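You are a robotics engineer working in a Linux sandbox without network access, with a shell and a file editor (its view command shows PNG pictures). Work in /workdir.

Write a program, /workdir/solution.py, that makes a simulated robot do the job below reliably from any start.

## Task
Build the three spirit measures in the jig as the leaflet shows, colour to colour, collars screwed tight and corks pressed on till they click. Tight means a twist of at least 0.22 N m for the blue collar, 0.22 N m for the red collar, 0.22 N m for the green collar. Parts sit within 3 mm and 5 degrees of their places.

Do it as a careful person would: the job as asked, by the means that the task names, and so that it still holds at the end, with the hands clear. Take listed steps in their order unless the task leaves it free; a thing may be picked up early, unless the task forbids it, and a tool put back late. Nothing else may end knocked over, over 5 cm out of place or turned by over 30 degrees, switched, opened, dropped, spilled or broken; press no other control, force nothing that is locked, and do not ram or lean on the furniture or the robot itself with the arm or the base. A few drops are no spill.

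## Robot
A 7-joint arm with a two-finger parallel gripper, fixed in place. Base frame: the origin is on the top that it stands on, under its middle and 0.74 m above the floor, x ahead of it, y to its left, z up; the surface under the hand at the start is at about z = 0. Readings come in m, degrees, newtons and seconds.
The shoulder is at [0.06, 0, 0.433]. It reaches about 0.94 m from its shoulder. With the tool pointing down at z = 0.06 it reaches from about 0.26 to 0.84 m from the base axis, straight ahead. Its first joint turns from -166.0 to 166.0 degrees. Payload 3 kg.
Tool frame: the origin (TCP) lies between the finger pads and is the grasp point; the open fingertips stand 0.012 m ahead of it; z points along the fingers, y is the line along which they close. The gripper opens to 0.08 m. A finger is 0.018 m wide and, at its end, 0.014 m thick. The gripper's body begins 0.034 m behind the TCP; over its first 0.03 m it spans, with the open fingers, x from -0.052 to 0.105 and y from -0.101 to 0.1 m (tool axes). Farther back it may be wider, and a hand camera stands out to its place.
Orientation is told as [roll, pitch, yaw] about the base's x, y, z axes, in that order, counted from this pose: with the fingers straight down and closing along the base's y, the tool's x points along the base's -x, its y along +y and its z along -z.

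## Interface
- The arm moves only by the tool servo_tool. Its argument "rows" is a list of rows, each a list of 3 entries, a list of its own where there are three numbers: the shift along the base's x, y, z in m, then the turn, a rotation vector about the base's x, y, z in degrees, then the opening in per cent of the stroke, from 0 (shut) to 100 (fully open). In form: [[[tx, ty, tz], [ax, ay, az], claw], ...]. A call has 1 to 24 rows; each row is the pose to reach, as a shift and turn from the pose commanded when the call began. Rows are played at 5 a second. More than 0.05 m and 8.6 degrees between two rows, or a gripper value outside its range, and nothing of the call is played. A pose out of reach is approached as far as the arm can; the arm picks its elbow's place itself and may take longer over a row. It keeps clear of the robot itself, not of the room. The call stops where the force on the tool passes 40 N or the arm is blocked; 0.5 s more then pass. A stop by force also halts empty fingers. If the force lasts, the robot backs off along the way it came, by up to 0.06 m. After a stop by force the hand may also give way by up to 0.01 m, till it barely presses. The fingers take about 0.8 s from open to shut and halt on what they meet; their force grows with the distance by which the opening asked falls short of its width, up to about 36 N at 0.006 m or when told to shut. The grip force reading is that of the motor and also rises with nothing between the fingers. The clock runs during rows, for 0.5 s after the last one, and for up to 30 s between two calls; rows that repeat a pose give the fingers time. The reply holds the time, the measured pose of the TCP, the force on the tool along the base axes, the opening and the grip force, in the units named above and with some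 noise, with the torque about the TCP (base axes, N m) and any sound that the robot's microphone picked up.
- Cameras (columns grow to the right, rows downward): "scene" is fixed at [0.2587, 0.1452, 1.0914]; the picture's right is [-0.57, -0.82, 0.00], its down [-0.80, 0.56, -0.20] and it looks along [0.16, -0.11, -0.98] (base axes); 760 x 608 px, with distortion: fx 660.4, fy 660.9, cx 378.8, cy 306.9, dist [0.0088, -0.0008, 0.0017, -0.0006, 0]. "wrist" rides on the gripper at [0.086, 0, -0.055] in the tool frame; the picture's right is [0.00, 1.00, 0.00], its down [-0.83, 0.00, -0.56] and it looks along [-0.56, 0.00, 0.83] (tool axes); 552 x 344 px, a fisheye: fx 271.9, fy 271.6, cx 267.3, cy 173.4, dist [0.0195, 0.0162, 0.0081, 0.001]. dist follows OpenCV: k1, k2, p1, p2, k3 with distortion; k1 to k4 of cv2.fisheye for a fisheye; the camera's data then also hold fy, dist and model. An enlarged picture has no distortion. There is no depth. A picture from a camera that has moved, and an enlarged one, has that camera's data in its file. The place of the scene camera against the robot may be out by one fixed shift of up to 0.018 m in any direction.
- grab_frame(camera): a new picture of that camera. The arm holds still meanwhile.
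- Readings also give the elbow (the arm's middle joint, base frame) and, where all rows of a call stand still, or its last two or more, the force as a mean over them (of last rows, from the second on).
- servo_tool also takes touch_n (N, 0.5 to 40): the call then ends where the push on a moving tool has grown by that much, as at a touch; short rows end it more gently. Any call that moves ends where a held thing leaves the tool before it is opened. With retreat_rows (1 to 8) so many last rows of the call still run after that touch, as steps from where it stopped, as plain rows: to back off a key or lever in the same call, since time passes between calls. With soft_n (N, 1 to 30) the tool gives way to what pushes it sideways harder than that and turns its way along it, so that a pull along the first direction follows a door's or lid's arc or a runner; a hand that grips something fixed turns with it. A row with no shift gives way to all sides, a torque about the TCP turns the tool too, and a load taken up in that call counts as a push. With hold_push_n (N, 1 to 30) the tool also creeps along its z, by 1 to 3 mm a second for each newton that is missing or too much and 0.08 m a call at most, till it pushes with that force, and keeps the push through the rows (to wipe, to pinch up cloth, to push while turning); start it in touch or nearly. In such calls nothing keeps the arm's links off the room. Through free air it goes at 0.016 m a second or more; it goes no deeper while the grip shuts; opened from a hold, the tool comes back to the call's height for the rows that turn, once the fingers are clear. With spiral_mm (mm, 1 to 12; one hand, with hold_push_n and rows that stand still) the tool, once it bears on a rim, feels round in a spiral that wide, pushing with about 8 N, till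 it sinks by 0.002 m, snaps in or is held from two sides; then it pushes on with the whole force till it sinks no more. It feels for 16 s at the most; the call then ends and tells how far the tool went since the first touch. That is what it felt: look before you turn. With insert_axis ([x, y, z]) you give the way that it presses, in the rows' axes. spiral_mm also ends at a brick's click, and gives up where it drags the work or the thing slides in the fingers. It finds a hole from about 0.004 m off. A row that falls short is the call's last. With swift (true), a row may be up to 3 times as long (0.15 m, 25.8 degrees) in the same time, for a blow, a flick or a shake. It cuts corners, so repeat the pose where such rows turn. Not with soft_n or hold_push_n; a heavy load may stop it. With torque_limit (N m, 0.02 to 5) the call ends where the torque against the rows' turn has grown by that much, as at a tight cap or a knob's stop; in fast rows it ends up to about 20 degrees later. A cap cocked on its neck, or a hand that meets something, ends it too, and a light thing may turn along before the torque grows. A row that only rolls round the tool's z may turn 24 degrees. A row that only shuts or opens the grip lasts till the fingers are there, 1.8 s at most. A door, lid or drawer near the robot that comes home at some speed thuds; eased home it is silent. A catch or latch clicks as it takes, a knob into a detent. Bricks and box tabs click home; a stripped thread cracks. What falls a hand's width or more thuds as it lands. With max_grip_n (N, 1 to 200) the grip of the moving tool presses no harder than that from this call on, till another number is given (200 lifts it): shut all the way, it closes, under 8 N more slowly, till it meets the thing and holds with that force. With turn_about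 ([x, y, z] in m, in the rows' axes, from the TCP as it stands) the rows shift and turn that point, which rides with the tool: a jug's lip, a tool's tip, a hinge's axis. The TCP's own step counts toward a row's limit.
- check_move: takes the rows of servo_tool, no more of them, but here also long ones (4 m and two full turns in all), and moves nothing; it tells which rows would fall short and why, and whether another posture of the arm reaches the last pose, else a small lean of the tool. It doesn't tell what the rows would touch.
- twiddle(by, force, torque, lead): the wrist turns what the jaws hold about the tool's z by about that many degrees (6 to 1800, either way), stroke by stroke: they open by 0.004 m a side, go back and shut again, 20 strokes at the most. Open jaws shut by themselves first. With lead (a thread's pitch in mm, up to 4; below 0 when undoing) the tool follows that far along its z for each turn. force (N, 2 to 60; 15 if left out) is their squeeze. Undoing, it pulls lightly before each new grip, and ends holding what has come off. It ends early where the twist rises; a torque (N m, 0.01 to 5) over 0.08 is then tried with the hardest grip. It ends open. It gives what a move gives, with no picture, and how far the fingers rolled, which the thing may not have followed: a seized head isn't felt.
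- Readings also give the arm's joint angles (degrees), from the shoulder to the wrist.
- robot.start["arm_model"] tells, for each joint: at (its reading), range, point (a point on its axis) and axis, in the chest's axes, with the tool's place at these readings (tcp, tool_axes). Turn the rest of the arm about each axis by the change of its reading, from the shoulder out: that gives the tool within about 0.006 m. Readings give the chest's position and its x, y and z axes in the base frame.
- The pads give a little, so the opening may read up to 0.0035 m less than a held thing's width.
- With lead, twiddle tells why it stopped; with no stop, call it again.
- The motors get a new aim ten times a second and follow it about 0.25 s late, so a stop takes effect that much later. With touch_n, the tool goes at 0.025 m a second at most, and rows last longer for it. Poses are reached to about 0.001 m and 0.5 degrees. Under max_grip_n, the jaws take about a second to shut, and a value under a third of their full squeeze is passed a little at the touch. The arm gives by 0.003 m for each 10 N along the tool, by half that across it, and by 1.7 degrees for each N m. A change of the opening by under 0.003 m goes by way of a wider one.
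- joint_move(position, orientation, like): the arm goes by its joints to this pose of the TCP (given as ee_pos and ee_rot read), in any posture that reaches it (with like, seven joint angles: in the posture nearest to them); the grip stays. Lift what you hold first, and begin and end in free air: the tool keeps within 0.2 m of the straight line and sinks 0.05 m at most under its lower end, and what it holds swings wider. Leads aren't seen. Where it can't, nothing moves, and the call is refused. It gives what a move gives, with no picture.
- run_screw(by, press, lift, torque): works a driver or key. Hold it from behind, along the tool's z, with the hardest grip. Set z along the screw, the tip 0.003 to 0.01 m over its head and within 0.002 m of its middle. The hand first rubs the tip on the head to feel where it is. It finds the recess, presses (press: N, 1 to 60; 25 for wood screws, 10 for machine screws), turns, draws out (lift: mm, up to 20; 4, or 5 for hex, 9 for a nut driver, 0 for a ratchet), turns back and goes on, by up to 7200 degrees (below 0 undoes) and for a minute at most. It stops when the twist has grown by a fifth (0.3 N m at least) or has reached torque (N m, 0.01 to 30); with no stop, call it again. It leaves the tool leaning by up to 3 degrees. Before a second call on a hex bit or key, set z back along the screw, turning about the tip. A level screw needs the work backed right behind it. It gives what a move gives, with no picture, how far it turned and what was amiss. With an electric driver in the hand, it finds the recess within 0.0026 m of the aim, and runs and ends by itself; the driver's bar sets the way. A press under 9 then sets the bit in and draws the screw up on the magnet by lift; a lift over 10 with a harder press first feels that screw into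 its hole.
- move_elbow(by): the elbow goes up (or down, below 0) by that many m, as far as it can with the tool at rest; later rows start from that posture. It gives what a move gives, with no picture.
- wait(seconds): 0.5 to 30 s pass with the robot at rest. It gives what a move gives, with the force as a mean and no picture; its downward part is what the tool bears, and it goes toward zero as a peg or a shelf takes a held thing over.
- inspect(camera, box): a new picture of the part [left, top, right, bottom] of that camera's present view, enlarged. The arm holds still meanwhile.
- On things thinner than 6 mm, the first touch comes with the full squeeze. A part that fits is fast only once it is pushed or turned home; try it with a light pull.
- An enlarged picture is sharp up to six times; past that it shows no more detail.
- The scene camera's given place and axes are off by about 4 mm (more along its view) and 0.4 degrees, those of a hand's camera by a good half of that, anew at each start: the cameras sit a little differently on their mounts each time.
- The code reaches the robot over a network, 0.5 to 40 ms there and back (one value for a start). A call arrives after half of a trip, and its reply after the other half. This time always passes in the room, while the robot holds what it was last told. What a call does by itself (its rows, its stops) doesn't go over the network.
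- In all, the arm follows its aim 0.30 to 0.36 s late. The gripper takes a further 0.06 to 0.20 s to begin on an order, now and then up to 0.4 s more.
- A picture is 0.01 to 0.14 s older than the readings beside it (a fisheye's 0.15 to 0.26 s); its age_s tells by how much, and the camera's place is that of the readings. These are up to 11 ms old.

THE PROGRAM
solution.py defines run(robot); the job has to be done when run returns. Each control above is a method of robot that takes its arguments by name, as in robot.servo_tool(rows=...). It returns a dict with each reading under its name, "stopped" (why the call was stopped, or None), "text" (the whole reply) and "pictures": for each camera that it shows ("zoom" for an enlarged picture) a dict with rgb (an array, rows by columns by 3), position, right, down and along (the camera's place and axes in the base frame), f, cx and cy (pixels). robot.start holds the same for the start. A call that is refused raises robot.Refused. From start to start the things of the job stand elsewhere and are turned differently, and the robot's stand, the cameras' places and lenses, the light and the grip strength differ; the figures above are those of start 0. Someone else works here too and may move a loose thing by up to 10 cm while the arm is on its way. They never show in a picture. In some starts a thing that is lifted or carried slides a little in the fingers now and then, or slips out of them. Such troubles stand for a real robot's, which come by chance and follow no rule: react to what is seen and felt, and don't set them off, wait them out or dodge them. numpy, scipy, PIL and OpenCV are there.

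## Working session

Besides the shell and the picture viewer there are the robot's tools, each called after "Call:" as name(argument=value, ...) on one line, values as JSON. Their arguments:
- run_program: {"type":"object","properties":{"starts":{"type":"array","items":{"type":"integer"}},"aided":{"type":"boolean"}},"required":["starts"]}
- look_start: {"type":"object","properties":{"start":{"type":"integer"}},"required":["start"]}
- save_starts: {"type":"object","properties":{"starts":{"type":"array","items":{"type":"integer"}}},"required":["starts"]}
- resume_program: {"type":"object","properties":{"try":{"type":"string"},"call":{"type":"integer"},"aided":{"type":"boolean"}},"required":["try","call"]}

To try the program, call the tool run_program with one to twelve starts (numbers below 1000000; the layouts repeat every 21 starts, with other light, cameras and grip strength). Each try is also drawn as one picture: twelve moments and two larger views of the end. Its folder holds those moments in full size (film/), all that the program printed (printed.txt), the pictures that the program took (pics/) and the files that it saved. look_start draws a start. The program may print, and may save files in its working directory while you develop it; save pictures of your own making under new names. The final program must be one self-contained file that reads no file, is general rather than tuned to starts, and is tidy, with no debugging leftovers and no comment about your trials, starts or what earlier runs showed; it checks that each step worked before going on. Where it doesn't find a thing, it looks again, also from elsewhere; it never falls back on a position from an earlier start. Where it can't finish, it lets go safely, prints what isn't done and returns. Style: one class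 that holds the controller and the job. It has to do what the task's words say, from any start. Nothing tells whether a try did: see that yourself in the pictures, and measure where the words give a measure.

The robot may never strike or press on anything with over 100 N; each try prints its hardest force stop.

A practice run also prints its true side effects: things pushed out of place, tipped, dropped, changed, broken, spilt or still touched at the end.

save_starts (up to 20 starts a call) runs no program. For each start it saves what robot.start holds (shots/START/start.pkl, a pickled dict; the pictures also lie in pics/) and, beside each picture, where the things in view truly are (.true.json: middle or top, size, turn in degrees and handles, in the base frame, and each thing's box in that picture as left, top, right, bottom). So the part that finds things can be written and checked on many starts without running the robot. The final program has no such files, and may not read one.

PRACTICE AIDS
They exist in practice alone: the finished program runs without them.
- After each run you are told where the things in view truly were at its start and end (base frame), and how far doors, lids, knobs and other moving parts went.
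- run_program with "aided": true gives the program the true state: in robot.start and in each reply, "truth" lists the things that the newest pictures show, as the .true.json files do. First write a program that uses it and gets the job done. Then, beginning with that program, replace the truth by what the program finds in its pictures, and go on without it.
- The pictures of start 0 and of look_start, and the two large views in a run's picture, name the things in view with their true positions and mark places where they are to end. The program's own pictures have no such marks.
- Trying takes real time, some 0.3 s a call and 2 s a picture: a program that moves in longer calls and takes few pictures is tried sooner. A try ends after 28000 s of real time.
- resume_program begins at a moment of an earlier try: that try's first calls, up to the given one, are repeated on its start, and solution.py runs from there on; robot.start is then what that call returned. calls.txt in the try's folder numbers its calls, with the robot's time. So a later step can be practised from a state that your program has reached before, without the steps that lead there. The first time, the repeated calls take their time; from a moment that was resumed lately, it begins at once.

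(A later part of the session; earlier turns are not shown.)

```bash
cd /workdir/dev; cat src/45_consts* src/50_motion*
```

```text
FULL_OPENING = 0.08
FULL_GRIP, LIGHT_GRIP = 200, 2
CAMERA_PITCH = 29
MOUNT_DOUBT = [3 * MM, 3 * MM, 5 * MM, 0.4, 0.4, 0.4]
SURVEY_AIMS = [(0.18, -0.38), (-0.08, -0.38), (-0.08, -0.13), (0.17, -0.13),
               (0.17, 0.13), (-0.08, 0.13), (-0.08, 0.38), (0.18, 0.38)]
SPOTS_ON_JIG = [(x, y, JIG_FLOOR if x else JIG_TOP) for x in (-0.05, 0, 0.045) for y in np.linspace(-0.14, 0.14, 7)]
GRASP_TILTS = (0, 12, -12, 22, -20, 32, 46, -28, 39, 60)
FEELING_OFFSETS = [ORIGIN, *spin(Z, np.array([0, 180, 60, 240, 120, 300]))[:, :, X] * 0.8 * MM]
CONVINCING = 0.5
SAFE_HEIGHT = 0.23
COLLAR_TORQUE = 0.3
THREAD_PITCH = 1.25
ATTEMPTS, SAME_SETBACKS = 30, 5


# ---------------------------------------------------------------- the controller and the job

class MeasureBuilder:
    """Drives the arm, keeps a model of the table and works through the leaflet.

    A part is loose, the load (kept in the tool frame), on the stack of its measure, or the stray:
    let go, dropped or missed, and not seen again yet. A step that goes wrong raises RuntimeError.
    """

    def __init__(self, robot):
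        self.robot = robot
        self.random = np.random.default_rng(1)
        self.stand = placed(ROBOT_STAND, ORIGIN, UPRIGHT)
        self.fixtures = [self.stand]
        self.jig = self.load = self.stray = None
        self.loose = []
        self.stacks = {colour: [] for colour in COLOURS}
        self.clicked = False
        self.mount = np.zeros(6)
        self.note(robot.start)
        self.opening = min(self.width, FULL_OPENING)
        lens = make_view(robot.grab_frame(camera="wrist")["pictures"]["wrist"])
        self.lens = changed(lens, eye=(lens.eye - self.p) @ self.R, axes=self.R.T @ lens.axes)

    # ------------------------------------------------------------ moving

    def note(self, reply):
        self.reply = reply
        self.p = np.array(reply["ee_pos"], float)
        self.R = Rotation.from_euler("xyz", reply["ee_rot"], degrees=True).as_matrix() @ FINGERS_DOWN
        self.joints = np.array(reply["joint angles"], float)
        self.width = reply["gripper_width"]
        self.clicked |= any(sound in str(reply.get("heard")) for sound in ("snap", "click"))
        if self.load is not None and self.width < 2.5 * MM:
            self.stray, self.load = self.carried(), None
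            raise RuntimeError(f"the {self.stray.kind} is not in the fingers")

    def carried(self):
        """The load in the base frame."""
        return changed(self.load, p=self.p + self.R @ self.load.p, R=self.R @ self.load.R)

    def row(self, shift=ORIGIN, swing=ORIGIN):
        return [shift.tolist(), swing.tolist(), float(100 * self.opening / FULL_OPENING)]

    def servo(self, p, R=None, step=0.03, **options):
        """Moves the tool along a straight line; tells whether the robot ended the move early."""
        shift, swing = p - self.p, ORIGIN if R is None else turn_between(self.R, R)
        count = min(23, int(max(np.linalg.norm(shift) / step, np.linalg.norm(swing) / 8)) + 1)
        rows = [self.row(shift * share, swing * share) for share in np.arange(1, count + 1) / count]
        self.note(self.robot.servo_tool(rows=rows + rows[-1:], **options))
        return bool(self.reply["stopped"])

    def move(self, p, R=None, **options):
        """A straight move that has to arrive."""
        if self.servo(p, R, **options):
            raise RuntimeError(f"a move was stopped: {self.reply['stopped']}")
        if np.linalg.norm(p - self.p) > 6 * MM:
            raise RuntimeError("a move fell short")

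    def settle(self, p, R, tolerance):
        """Creeps up on a pose, since the joints stick a little."""
        for _ in range(15):
            error, twist = p - self.p, turn_between(self.R, R)
            if np.hypot(error[X], error[Y]) < tolerance and abs(error[Z]) < 2 * tolerance and max(abs(twist)) < 0.6:
                return
            self.move(self.p + error / 2, turn(twist / 2) @ self.R)

    def set_opening(self, opening, grip=FULL_GRIP):
        self.opening = min(opening, FULL_OPENING)
        self.note(self.robot.servo_tool(rows=[self.row()] * 2, max_grip_n=grip))

    def let_go(self):
        """Opens the fingers a little, easing the grip first so that it doesn't flick the part."""
        self.set_opening(0, LIGHT_GRIP)
        self.stray, self.load = self.carried(), None
        self.set_opening(self.width + 12 * MM, LIGHT_GRIP)

    # ------------------------------------------------------------ planning

    def built(self):
        return [part for stack in self.stacks.values() for part in stack]

    def parts(self):
        return self.loose + self.built()

    def clearance(self, q, width, ignore=(), with_load=True):
        """For each row of joint angles, how far the arm, the hand and its load stay from everything else."""
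        p, R, links = arm_pose(q)
        boxes, hand = hand_boxes(width), hand_skin(round(width, 3))
        load = skin_of(self.load) if with_load and self.load is not None else np.empty((0, 3))
        points = np.vstack([hand, load]) @ R.transpose(0, 2, 1) + p[:, None]
        at_tip = np.r_[hand[:, Z] > -25 * MM, np.ones(len(load))]
        gap = np.minimum((points[..., Z] + 15 * MM * at_tip).min(axis=1), (links[..., Z] - LINK_RADII).min(axis=1))
        for fixture in self.fixtures:
            near = gap_to(p, fixture) < 0.25
            gap = np.minimum(gap, (gap_to(links, fixture) - LINK_RADII).min(axis=1))
            gap[near] = np.minimum(gap[near], gap_to(points[near], fixture).min(axis=1))
        others = [skin_of(part) for part in self.parts() if not any(part is skipped for skipped in ignore)]
        if others:
            others = cKDTree(np.vstack(others))
            gap = np.minimum(gap, (others.query(links)[0] - LINK_RADII).min(axis=1))
            if len(load):
                gap = np.minimum(gap, others.query(points[:, len(hand):])[0].min(axis=1) - 3 * MM)
            for i, near in enumerate(others.query_ball_point(p - 0.05 * R[:, :, Z], 0.17)):
                gap[i] = gap_to_boxes((others.data[near] - p[i]) @ R[i], boxes).min(initial=gap[i])
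        return gap

    def cruising_height(self, p):
        """How high the TCP has to be to pass over loose parts that someone may have shifted."""
        hang = 15 * MM if self.load is None else np.linalg.norm(skin_of(self.load), axis=1).max()
        heights = [skin_of(part)[:, Z].max() - 0.8 * np.maximum(level_distance(p, part.p) - 0.15, 0)
                   for part in self.loose]
        return np.max([np.zeros(len(p)), *heights], axis=0) + hang + 15 * MM

    def rank(self, options, ignore=(), wanted=20 * MM):
        """The options whose path of poses the hand can follow at their opening without touching anything, best first."""
        feasible = []
        for option in options:
            q = np.stack([postures(p, R) for p, R in option.path])
            cost = strain(q).max(axis=0) + np.nan_to_num(joint_distance(q[0], self.joints)) / 150
            if np.isfinite(cost.min()):
                q = q[:, cost.argmin()]
                gap = self.clearance(q, option.opening, ignore, with_load=False).min()
                if gap > MM:
                    cost = option.cost + cost.min() + 6 * max(1 - gap / wanted, 0) ** 2 + (4 * MM / gap) ** 2
                    feasible.append(changed(option, joints=q[0], gap=gap, cost=cost))
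        return by_cost(feasible)

    def waypoints(self, start, goal):
        """Postures to pass through: above both ends of a journey, and scattered between them."""
        ladders = [[start], [goal]]
        for ladder in ladders:
            for rise in (0.04, 0.05, 0.06, 0.08):
                ladder.append(lifted(ladder[-1], rise))
        first, last = ladders[0][-1], ladders[1][-1]
        scattered = first + self.random.uniform(0, 1, (300, 1)) * (last - first) + self.random.normal(0, 20, (300, 7))
        scattered = scattered[np.isfinite(strain(scattered))]
        steepest = np.argsort(arm_pose(scattered)[1][:, Z, Z])[:25]
        return np.vstack([ladders[0][1:], ladders[1][1:], scattered[steepest]])

    def passable(self, goal, roomy):
        """A test of postures on the way to a goal; if roomy, it asks twice the distance and more height over loose parts."""
        q = np.array([self.joints, goal])
        ends, end_gaps, margin = arm_pose(q)[0], self.clearance(q, self.width), 0.05 if roomy else 0.025

        def clear(q):
            p = arm_pose(q)[0]
            needed = np.minimum(0.6 * end_gaps, end_gaps - MM) + 3 * margin * np.linalg.norm(p[:, None] - ends, axis=-1)
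            climb = ends[:, Z] - 0.02 + 0.7 * level_distance(p[:, None], ends)
            high = p[:, Z] >= np.minimum(climb.min(axis=1), self.cruising_height(p)) * roomy
            return high & (self.clearance(q, self.width) >= np.minimum(needed.min(axis=1), margin))

        return clear

    def table_spots(self):
        spots = table_grid(np.arange(-0.16, 0.25, 0.04), np.arange(-0.44, 0.45, 0.04)).reshape(-1, 3)
        return spots @ self.jig.R.T + self.jig.p

    def room_at(self, spots):
        """How far spots on the table are from the parts and from all that stands or hangs over it."""
        gaps = [gap_to(spots + height * UP, fixture) for fixture in self.fixtures for height in (0, 0.08)]
        gaps += [level_distance(spots, centre_of(part)) - part.shape.radius for part in self.parts()]
        return np.min(gaps, axis=0)

    def lane(self, end):
        """A short track on the table, with one bend, that keeps to where it is bare."""
        bends = np.vstack([self.table_spots(), (self.p + end) / 2])
        legs = [np.linspace(self.p, bends, 12, axis=1, endpoint=False), np.linspace(bends, end, 12, axis=1)]
        lanes = np.concatenate(legs, axis=1) * [1, 1, 0]
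        risk = 1 + 4 * np.clip(1 - self.room_at(lanes[:, 1:]) / 0.05, 0, 2)
        return lanes[(risk * level_distance(lanes[:, 1:], lanes[:, :-1])).sum(axis=1).argmin()]

    def carrying_route(self, goal):
        """Postures that take the load along a lane, low and level, so that it lands softly should it slip; or None."""
        end, clear = arm_pose(goal[None])[0][0], self.passable(goal, roomy=False)
        lane = self.lane(end)
        run = np.r_[0, np.cumsum(level_distance(lane[1:], lane[:-1]) + 1e-6)]
        steps = np.linspace(0, run[-1], int(max(run[-1] / 0.04, joint_distance(self.joints, goal) / 10)) + 3)
        track = np.column_stack([np.interp(steps, run, lane[:, i]) for i in (X, Y, Z)])
        for plateau, extra in ((0.05, 0), (0.13, 0), (0.25, 0), (0.25, 0.06)):
            ramps = [p[Z] + extra - 0.8 * np.maximum(level_distance(track, p) - plateau, 0) for p in (self.p, end)]
            track[:, Z] = np.max([*ramps, self.cruising_height(track)], axis=0)
            chain = gliding(self.joints, goal, track)
            if cramp(chain[1:]).max() <= 1 and clear(np.vstack(np.linspace(chain[:-1], chain[1:], 3, False))).all():
                return chain
        return None

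    def route(self, goal, roomy):
        """The shortest chain of postures to the goal that keeps clear of everything, or None."""
        nodes, clear = np.vstack([self.joints, goal, self.waypoints(self.joints, goal)]), self.passable(goal, roomy)
        nodes = np.vstack([nodes[:2], nodes[2:][clear(nodes[2:])]])
        lengths = joint_distance(nodes[:, None], nodes[None]) + 10
        checked = set()
        for _ in range(80):
            distances, before = shortest_path(lengths, directed=False, indices=1, return_predecessors=True)
            if not np.isfinite(distances[0]):
                break
            chain = [0]
            while chain[-1] != 1:
                chain.append(before[chain[-1]])
            for a, b in zip(chain, chain[1:]):
                if (a, b) not in checked:
                    if not clear(np.linspace(nodes[a], nodes[b], int(lengths[a, b] / 2.5))).all():
                        lengths[a, b] = lengths[b, a] = np.inf
                        break
                    checked.add((a, b))
            else:
                return nodes[chain]
        return None

    def hop(self, start, end):
        """Goes by the joints from one posture to the next, in two halves if the robot refuses; tells if it arrived."""
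        (p,), (R,), _ = arm_pose(end[None])
        angles = Rotation.from_matrix(R @ FINGERS_DOWN).as_euler("xyz", degrees=True)
        try:
            self.note(self.robot.joint_move(position=p.tolist(), orientation=angles.tolist(), like=end.tolist()))
        except self.robot.Refused:
            middle = (start + end) / 2
            return joint_distance(start, end) > 10 and self.hop(start, middle) and self.hop(middle, end)
        if self.reply["stopped"]:
            raise RuntimeError(f"a move was stopped: {self.reply['stopped']}")
        return joint_distance(self.joints, end) < 30

    def follow(self, chain):
        """Goes through the postures in hops short enough to stay on the lines between them."""
        legs = [np.linspace(start, end, int(joint_distance(start, end) / 60) + 2) for start, end in zip(chain, chain[1:])]
        return all(self.hop(start, end) for leg in legs for start, end in zip(leg, leg[1:]))

    def go_to_best(self, ranked):
        """Travels to the start of the first option that can be reached, and returns that option or None."""
        for attempt, option in enumerate((ranked[:5] * 4)[:10]):
            chain = self.route(option.joints, roomy=attempt < 2)
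            if chain is not None and self.follow(chain):
                return option
        return None
```

```bash
cd /workdir/dev; cat src/70_job*
```

```text
    # ------------------------------------------------------------ picking up

    def parts_for(self, kind, colour):
        """The loose parts of that kind and colour, handiest first; the table is searched again if none is known."""
        for searched in (False, True):
            parts = [part for part in self.loose if part.sure and part.kind == kind and part.colour in (None, colour)]
            if parts:
                return sorted(parts, key=lambda part: level_distance(part.p, self.jig.p) - part.studied)
            if not searched:
                self.loose = [part for part in self.loose if part.kind != kind or not part.sure]
                self.count_fallen(self.survey(self.random.permutation([0, 15, 30])))
        raise RuntimeError(f"no {kind} was found")

    def grasp_option(self, part, R):
        """The way down onto a part with the tool in these axes, and the load that it gives."""
        kind, skin = KINDS[part.kind], skin_of(part)
        skew = abs(R[:, Y] @ part.R[:, Z])
        height = kind.grip if skew < ASKEW or part.kind == "body" else kind.centre
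        p = part.p + (height * MM + SPACER_RISE * (part.shape is TALL_BODY)) * part.R[:, Z] + 7 * MM * UP
        foot = max(skin[:, Z].min(), 0)
        p[Z] = max(p[Z], foot + (12 * abs(R[Z, Z]) + 9 * abs(R[Z, X]) + 1.5) * MM)
        stems = [skin_of(body)[:, Z].max() for body in self.built() if level_distance(body.p, centre_of(part)) < 0.025]
        rise = max(skin[:, Z].max() + 0.045 - p[Z], 0.06, max(stems, default=0) + 0.02 - foot)
        load = held(part, p, R)
        x, y, z = skin_of(load).T
        opening = min(2 * abs(y[np.hypot(x, z) < 0.025]).max() + 17 * MM, FULL_OPENING)
        return Record(path=[(p + share * rise * UP, R) for share in (1, 0.5, 0.2, 0)], opening=opening, load=load,
                      cost=lean(-R) / 10 + 25 * skew, fits=gap_to_boxes(skin_of(load), hand_boxes(opening)).min() > 2 * MM)

    def grasp_options(self, part, tilt):
        yaws = heading(part.R[:, Z]) + np.arange(0, 360, 6)
        options = (self.grasp_option(part, tool_axes(yaw, tilt)) for yaw in yaws)
        return (option for option in options if option.fits)

    def grasps(self, part, colour):
        """The ways to take a part, best first; it counts how well the part can then be put in place or set down."""
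        standing = abs(part.R[Z, Z]) > 0.99
        ranked = []
        for tilt in GRASP_TILTS:
            onward = None
            for option in self.rank(self.grasp_options(part, tilt), [part])[:None if standing else 5]:
                if onward is None or part.kind == "body" or not standing:
                    ways = self.placements(option.load, colour)
                    onward = ways[0].cost if ways else 25 + uprightings(option.load)[0].cost
                ranked.append(changed(option, cost=option.cost + onward))
            if min((option.cost for option in ranked), default=np.inf) < 4 + abs(tilt) / 10:
                break
        return by_cost(ranked)

    def hemmed_in(self):
        """The small parts that the hand could hardly take once the measures stand in the jig."""
        self.fixtures.append(placed(FINISHED_MEASURES, self.jig.p, self.jig.R))
        parts = [part for part in self.loose if part.sure and part.kind != "body" and not any(
            way.gap > 6 * MM for tilt in GRASP_TILTS for option in self.grasp_options(part, tilt)
            for way in self.rank([option], self.loose))]
        self.fixtures.pop()
        return parts

    def crowding(self, part):
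        """The loose parts that may be in the way of taking this one, nearest first."""
        near = [other for other in self.loose if other is not part and other.sure
                and level_distance(centre_of(other), centre_of(part)) < 0.06 + other.shape.height]
        return sorted(near, key=lambda other: level_distance(other.p, part.p))

    def sight_part(self, part):
        """A standing part as a close picture shows it."""
        view = self.zoom(part.p + UP * min(part.shape.height, 0.1) / 2, 0.04 + part.shape.height / 4)
        others = self.neighbours(part)
        seen = recognise([view], part.p, 0.014, others)
        fit = fit_pose([view], seen, [2 * MM, 2 * MM, 0, 0, 0, 3 * (seen.kind == "body")], 8, others=others)
        if name_of(seen) != name_of(part) or seen.score < 0.35 or fit.support < 0.35:
            raise RuntimeError(f"the {part.kind} is not where it was")
        return fit

    def fetch(self, parts, colour=None):
        """Takes one of the parts for the measure of a colour, or only to move it; tells whether any could be reached."""
        for part in parts:
            way = self.go_to_best(self.grasps(part, colour))
            if way is not None:
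                self.set_opening(way.opening)
                self.pick_up(part, way.path[0][1], colour)
                return True
        return False

    def pick_up(self, part, R, colour):
        self.forget(part)
        self.stray = changed(part, bound_for=colour)
        part = changed(part if part.studied else self.sight_part(part), bound_for=colour)
        (above, _), *_, (p, _) = self.grasp_option(part, R).path
        if np.linalg.norm(above - self.p) > 3 * MM:
            self.move(above, R)
        self.move(p + UP * MM, R, touch_n=10)
        self.settle(p, R, 0.8 * MM)
        self.set_opening(0)
        self.stray, self.load = None, squeezed(held(part, self.p, self.R))
        self.move(above, R)

    # ------------------------------------------------------------ putting in place

    def seat_of(self, kind, colour):
        """The part at its place in the measure of that colour."""
        if kind == "body":
            return make_part(kind, colour, self.on_table(0, SOCKET_Y[colour] * MM, JIG_FLOOR), self.jig.R)
        body = self.stacks[colour][0]
        height = KINDS[kind].seat * MM + SPACER_RISE * (colour == "red" and kind in ("collar", "cork"))
        return make_part(kind, colour, body.p + height * body.R[:, Z], aligning(UP, body.R[:, Z]) @ self.jig.R)

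    def placement(self, load, colour, yaw):
        """The way from above the measure down to the seat, or as far as the stem lets the hand go."""
        kind, seat = KINDS[load.kind], self.seat_of(load.kind, colour)
        R = seat.R @ spin(Z, yaw if load.kind == "body" else yaw - heading(load.R[Y])) @ load.R.T
        seated, axis, rise, fall = seat.p - R @ load.p, seat.R[:, Z], 0.06, 0
        for body in self.stacks[colour][:1]:
            tip = body.p + body.shape.height * axis
            rise = tip[Z] - seat.p[Z] + 0.02
            lifts = np.arange(0, rise, 0.5 * MM)
            stem = np.linspace(tip, tip - 0.07 * axis, 15) - seated - lifts[:, None, None] * axis
            fall = lifts[gap_to_boxes(stem @ R, [*HOUSING, *CAMERA]).min(axis=1) < 3 * MM].max(initial=0)
        return Record(path=[(seated + lift * axis, R) for lift in np.linspace(rise, fall, 4)], seated=seated, yaw=yaw,
                      fall=fall, opening=(kind.width + 12) * MM, cost=fall / (0.006 if kind.entry else 0.03))

    def placements(self, load, colour):
        """The ways to bring a load upright onto its seat, best first; none if it is held too far askew."""
        if colour is None or abs(load.R[Y, Z]) > ASKEW or lean(-load.R) > 65:
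            return []
        yaws = range(0, 360, 180 if load.kind == "body" else 10)
        return self.rank([self.placement(load, colour, yaw) for yaw in yaws], self.stacks[colour])

    def measure_load(self, view):
        """Corrects the load's pose in the fingers, in case it has slid; tells whether it has slid far."""
        view = changed(view, eye=(view.eye - self.p) @ self.R, axes=self.R.T @ view.axes,
                       hand=(ORIGIN, UPRIGHT, self.width))
        before = self.load
        fit = fit_pose([view], before, [2 * MM, 0.5 * MM, 2 * MM, 1, 3, 3 if before.kind == "body" else 0.5], 25)
        if fit.support < (0.5 if before.shape.clear else 0.68):
            slides = (0, 0.016, 0.032) if before.kind == "body" else (0,)
            guesses = [changed(before, p=before.p - slide * before.R[:, Z]) for slide in slides]
            fit = best_supported([fit] + [search_pose([view], guess, 30, (9 * MM, 0, 9 * MM)) for guess in guesses])
        if fit.support < 0.35:
            raise RuntimeError(f"the {fit.kind} was not made out in the fingers")
        self.load = fit
        return np.linalg.norm(fit.p - before.p) > 8 * MM or np.linalg.norm(turn_between(before.R, fit.R)) > 5

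    def measure_body(self, view, colour):
        """Corrects the pose of a body, which has some play in its socket."""
        stack = self.stacks[colour]
        others = self.neighbours(stack[0]) + ([self.carried()] if self.load else [])
        fit = fit_pose([view], stack[0], [0.7 * MM, 0.7 * MM, 0, 0.4, 0.4, 1], 8, others=others)
        if fit.support > 0.4:
            stack[0] = fit

    def lower(self, way):
        """Lets the load down, trying a little to each side if it catches on a rim; tells whether it got to its seat."""
        kind = KINDS[self.load.kind]
        (above, R), (low, _) = way.path[0], way.path[-1]
        axis = unit(above - way.seated)
        entry = above - 0.016 * axis if kind.entry is None else way.seated + max((kind.entry + 3) * MM, way.fall) * axis
        overshoot, push = (5 * MM, 18) if self.load.kind == "cork" else (2 * MM * (way.fall == 0), 5)
        for offset in FEELING_OFFSETS[:None if kind.entry else 1]:
            if self.servo(entry + offset, R, touch_n=8):
                break
            self.settle(entry + offset, R, 0.5 * MM)
            if (entry - low)[Z] > MM:
                self.servo(low + offset - overshoot * axis, R, 5 * MM, touch_n=push)
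            if (self.p - low)[Z] < (kind.proud + 3) * MM:
                return True
        return False

    def deliver(self):
        """Carries the load to its measure and lets it down onto its seat, or else sets it down to take it anew."""
        name, colour = self.load.kind, self.load.bound_for
        self.load.tries += 1
        way = self.go_to_best(self.placements(self.load, colour)) if self.load.tries <= 3 else None
        if way is None:
            return self.set_down()
        view = self.zoom(centre_of(self.carried()), 0.075) if name == "body" else self.zoom(self.p - 0.055 * UP, 0.065)
        if self.measure_load(view):
            return self.deliver()
        if name != "body":
            self.measure_body(view, colour)
        way = self.placement(self.load, colour, way.yaw)
        if not self.lower(way):
            self.move(*way.path[0])
            raise RuntimeError(f"the {name} caught on its way down")
        self.let_go()
        self.move(*way.path[0])
        self.note_if_seated(self.glance_at(self.seat_of(name, colour)), colour)

    def set_down(self):
        """Stands the load on a free spot of the table, as nearly upright as the hand allows."""
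        spots = self.table_spots()
        merit = np.minimum(self.room_at(spots), 0.13) - 0.3 * abs(level_distance(spots, SHOULDER) - 0.45)
        merit -= 0.1 * level_distance(spots, self.p)
        options = []
        for pose in uprightings(self.load)[:3]:
            for spot in spots[np.argsort(-merit)[:6]]:
                for yaw in range(0, 360, 30):
                    p, R = spot + pose.height * UP, tool_axes(yaw, pose.tilt)
                    options.append(changed(pose, path=[(p + 0.06 * UP, R), (p, R)], opening=FULL_OPENING))
        way = self.go_to_best(self.rank(options))
        if way is None:
            raise RuntimeError(f"there is no room to set the {self.load.kind} down")
        (above, R), (p, _) = way.path
        self.servo(p, R, touch_n=3)
        self.let_go()
        self.set_opening(self.width + 20 * MM)
        self.move(above, R)

    # ------------------------------------------------------------ checking and fastening

    def fit_on_seat(self, views, seat):
        doubt = [MM, MM, 2 * MM, 2, 2, 3] if seat.kind == "body" else [0.7 * MM, 0.7 * MM, 3 * MM, 4, 4, 0]
        return fit_pose(views, seat, doubt, 16, others=self.neighbours(seat))

    def glance_at(self, seat):
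        """The part on a seat as a picture from the present pose shows it."""
        return self.fit_on_seat([self.zoom(centre_of(seat), 0.03 + seat.shape.height / 3)], seat)

    def note_if_seated(self, fit, colour):
        """Takes the stray onto the stack if the fit shows it at its place."""
        seat = self.seat_of(fit.kind, colour)
        if fit.support > CONVINCING and sits_on(fit, seat, KINDS[fit.kind].proud * MM):
            self.stacks[colour].append(changed(seat, p=np.r_[fit.p[:Z], seat.p[Z]]) if fit.kind == "body" else seat)
            self.stray = None

    def search_measure(self, seat, colour):
        """Looks from several sides for the stray on its seat or hanging over it."""
        views = self.look_round(centre_of(seat) + 0.015 * UP, 0.2, 0.05 + seat.shape.height / 3, (50, 35))
        guess, spread = changed(seat, p=seat.p + 0.012 * UP), 15 if seat.kind == "body" else 40
        fit = search_pose(views, guess, spread, (5 * MM, 5 * MM, 16 * MM), self.neighbours(seat))
        fit = best_supported([fit, self.fit_on_seat(views, seat)])
        self.note_if_seated(fit, colour)
        if self.stray and fit.support > CONVINCING:
            self.adopt(changed(fit, studied=True))

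    def trace(self):
        """Finds the stray: at its measure, near its last place, or anywhere on the table."""
        kind, colour, spot = self.stray.kind, self.stray.bound_for, centre_of(self.stray) * [1, 1, 0]
        if colour and level_distance(spot, self.seat_of(kind, colour).p) < 0.05:
            self.search_measure(self.seat_of(kind, colour), colour)
        if kind in self.missing_kinds():
            self.count_fallen(self.look_round(spot, 0.42, 0.2, (15, 0, 30)), least_score=0.45)
        if kind in self.missing_kinds():
            self.count_fallen(self.survey(self.random.permutation([0, 15, 30])))
        if kind in self.missing_kinds():
            raise RuntimeError(f"the {kind} was not found again")
        self.stray = None

    def poses_over(self, p, opening):
        return [Record(path=[(p + 0.05 * UP, tool_axes(yaw)), (p - 3 * MM * UP, tool_axes(yaw))], opening=opening,
                       cost=0, yaw=yaw) for yaw in range(0, 360, 10)]

    def tighten(self, colour):
        """Screws the collar down, with the longest strokes that there is room for, until the twist has twice risen."""
        stack = self.stacks[colour]
        p, opening = stack[-1].p + 15 * MM * UP, (KINDS["collar"].width + 12) * MM
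        free = {pose.yaw: pose for pose in self.rank(self.poses_over(p, opening), stack) if pose.gap > 6 * MM}
        options = []
        for pose in free.values():
            stroke = next((angle for angle in range(0, 140, 10) if (pose.yaw - angle - 10) % 360 not in free), 140)
            stroke = min(stroke, int(JOINT_HIGH[6] - pose.joints[6]))
            if stroke >= 30:
                options.append(changed(pose, cost=pose.cost + 200 / stroke, stroke=stroke))
        way = self.go_to_best(by_cost(options))
        if way is None:
            raise RuntimeError("there is no room to turn the collar")
        (above, R), tight = way.path[0], 0
        self.set_opening(opening)
        for _ in range(2200 // way.stroke):
            self.move(p, R)
            self.settle(p, R, 0.8 * MM)
            self.note(self.robot.twiddle(by=way.stroke, force=20, torque=COLLAR_TORQUE, lead=THREAD_PITCH))
            self.opening = self.width
            tight = tight + 1 if "rose to the torque" in self.reply["text"] else 0
            if tight == 2:
                return self.move(above)
        raise RuntimeError("the collar did not get tight")

    def press_cork(self, colour):
        """Presses the cork home with the tips of the shut fingers."""
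        stack = self.stacks[colour]
        p = stack[-1].p + (stack[-1].shape.height + 12 * MM) * UP
        way = self.go_to_best(self.rank(self.poses_over(p, 0), stack))
        if way is None:
            raise RuntimeError("there is no room to press the cork")
        above, R = way.path[0]
        self.set_opening(0)
        self.move(p + 0.012 * UP, R)
        self.settle(p + 0.012 * UP, R, 0.8 * MM)
        self.servo(p - 8 * MM * UP, R, 4 * MM, touch_n=25)
        self.move(above, R)
        self.set_opening(0.05)

    def fasten(self, colour):
        """Tightens a collar, presses a cork that hasn't clicked yet, and looks whether they are then home."""
        part = self.stacks[colour][-1]
        if part.kind == "collar":
            self.tighten(colour)
        elif part.kind == "cork" and not self.clicked:
            self.press_cork(colour)
        else:
            return
        if not (part.kind == "cork" and self.clicked or sits_on(self.glance_at(part), part)):
            raise RuntimeError(f"the {part.kind} is not home")

    # ------------------------------------------------------------ the job

    def carry_on(self):
        if self.load:
            self.deliver()
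        if self.stray:
            self.trace()

    def make_room(self):
        """Moves a part that the measures would hem in; tells whether there is none left to move."""
        if not (self.load or self.stray or self.fetch(self.hemmed_in())):
            return True
        self.carry_on()
        return False

    def advance(self, kind, colour):
        """Takes a part on from wherever it is now; tells whether it is then in place and fast."""
        def in_place():
            return any(part.kind == kind for part in self.stacks[colour])

        if not (self.load or self.stray or in_place()):
            parts = self.parts_for(kind, colour)
            if not (self.fetch(parts, colour) or self.fetch(self.crowding(parts[0]))):
                raise RuntimeError(f"there is no way to the {kind}")
        self.carry_on()
        if in_place():
            self.fasten(colour)
        return in_place()

    def back_off(self):
        if self.load is None:
            self.set_opening(self.width + 10 * MM)
        if self.p[Z] < SAFE_HEIGHT:
            self.servo(np.r_[self.p[:Z], SAFE_HEIGHT])

    def persist(self, task, step):
        """Repeats a step until it tells that it is done, backing off after each setback, unless one keeps coming."""
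        setbacks = []
        for _ in range(ATTEMPTS):
            try:
                if setbacks:
                    self.back_off()
                if step():
                    return True
                setbacks = []
            except (RuntimeError, self.robot.Refused) as setback:
                print(f"{task}: {setback}")
                setbacks.append(str(setback))
                if setbacks.count(setbacks[-1]) == SAME_SETBACKS:
                    break
        return False

    def clear_hand(self):
        """Leaves the hand empty and away from the work."""
        self.back_off()
        if self.load:
            self.set_down()
        self.stray = None
        return True

    def add_part(self, kind, colour):
        if kind == "body":
            self.persist("making room", self.make_room)
        self.clicked = False
        return self.persist(f"{colour} {kind}", lambda: self.advance(kind, colour))

    def run(self):
        """Follows the leaflet; a measure that can't be taken further is left, and the others go on."""
        going = set(COLOURS) if self.persist("taking stock", self.take_stock) else set()
        undone = []
        for kind, colours in LEAFLET_STEPS:
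            for colour in colours:
                if colour in going and not self.add_part(kind, colour):
                    going = going - {colour} if self.persist("letting go", self.clear_hand) else set()
                if colour not in going:
                    undone.append(f"{colour} {kind}")
        self.persist("letting go", self.clear_hand)
        print("Not done: " + ", ".join(undone) if undone else "The three measures are built.")


def run(robot):
    MeasureBuilder(robot).run()
```

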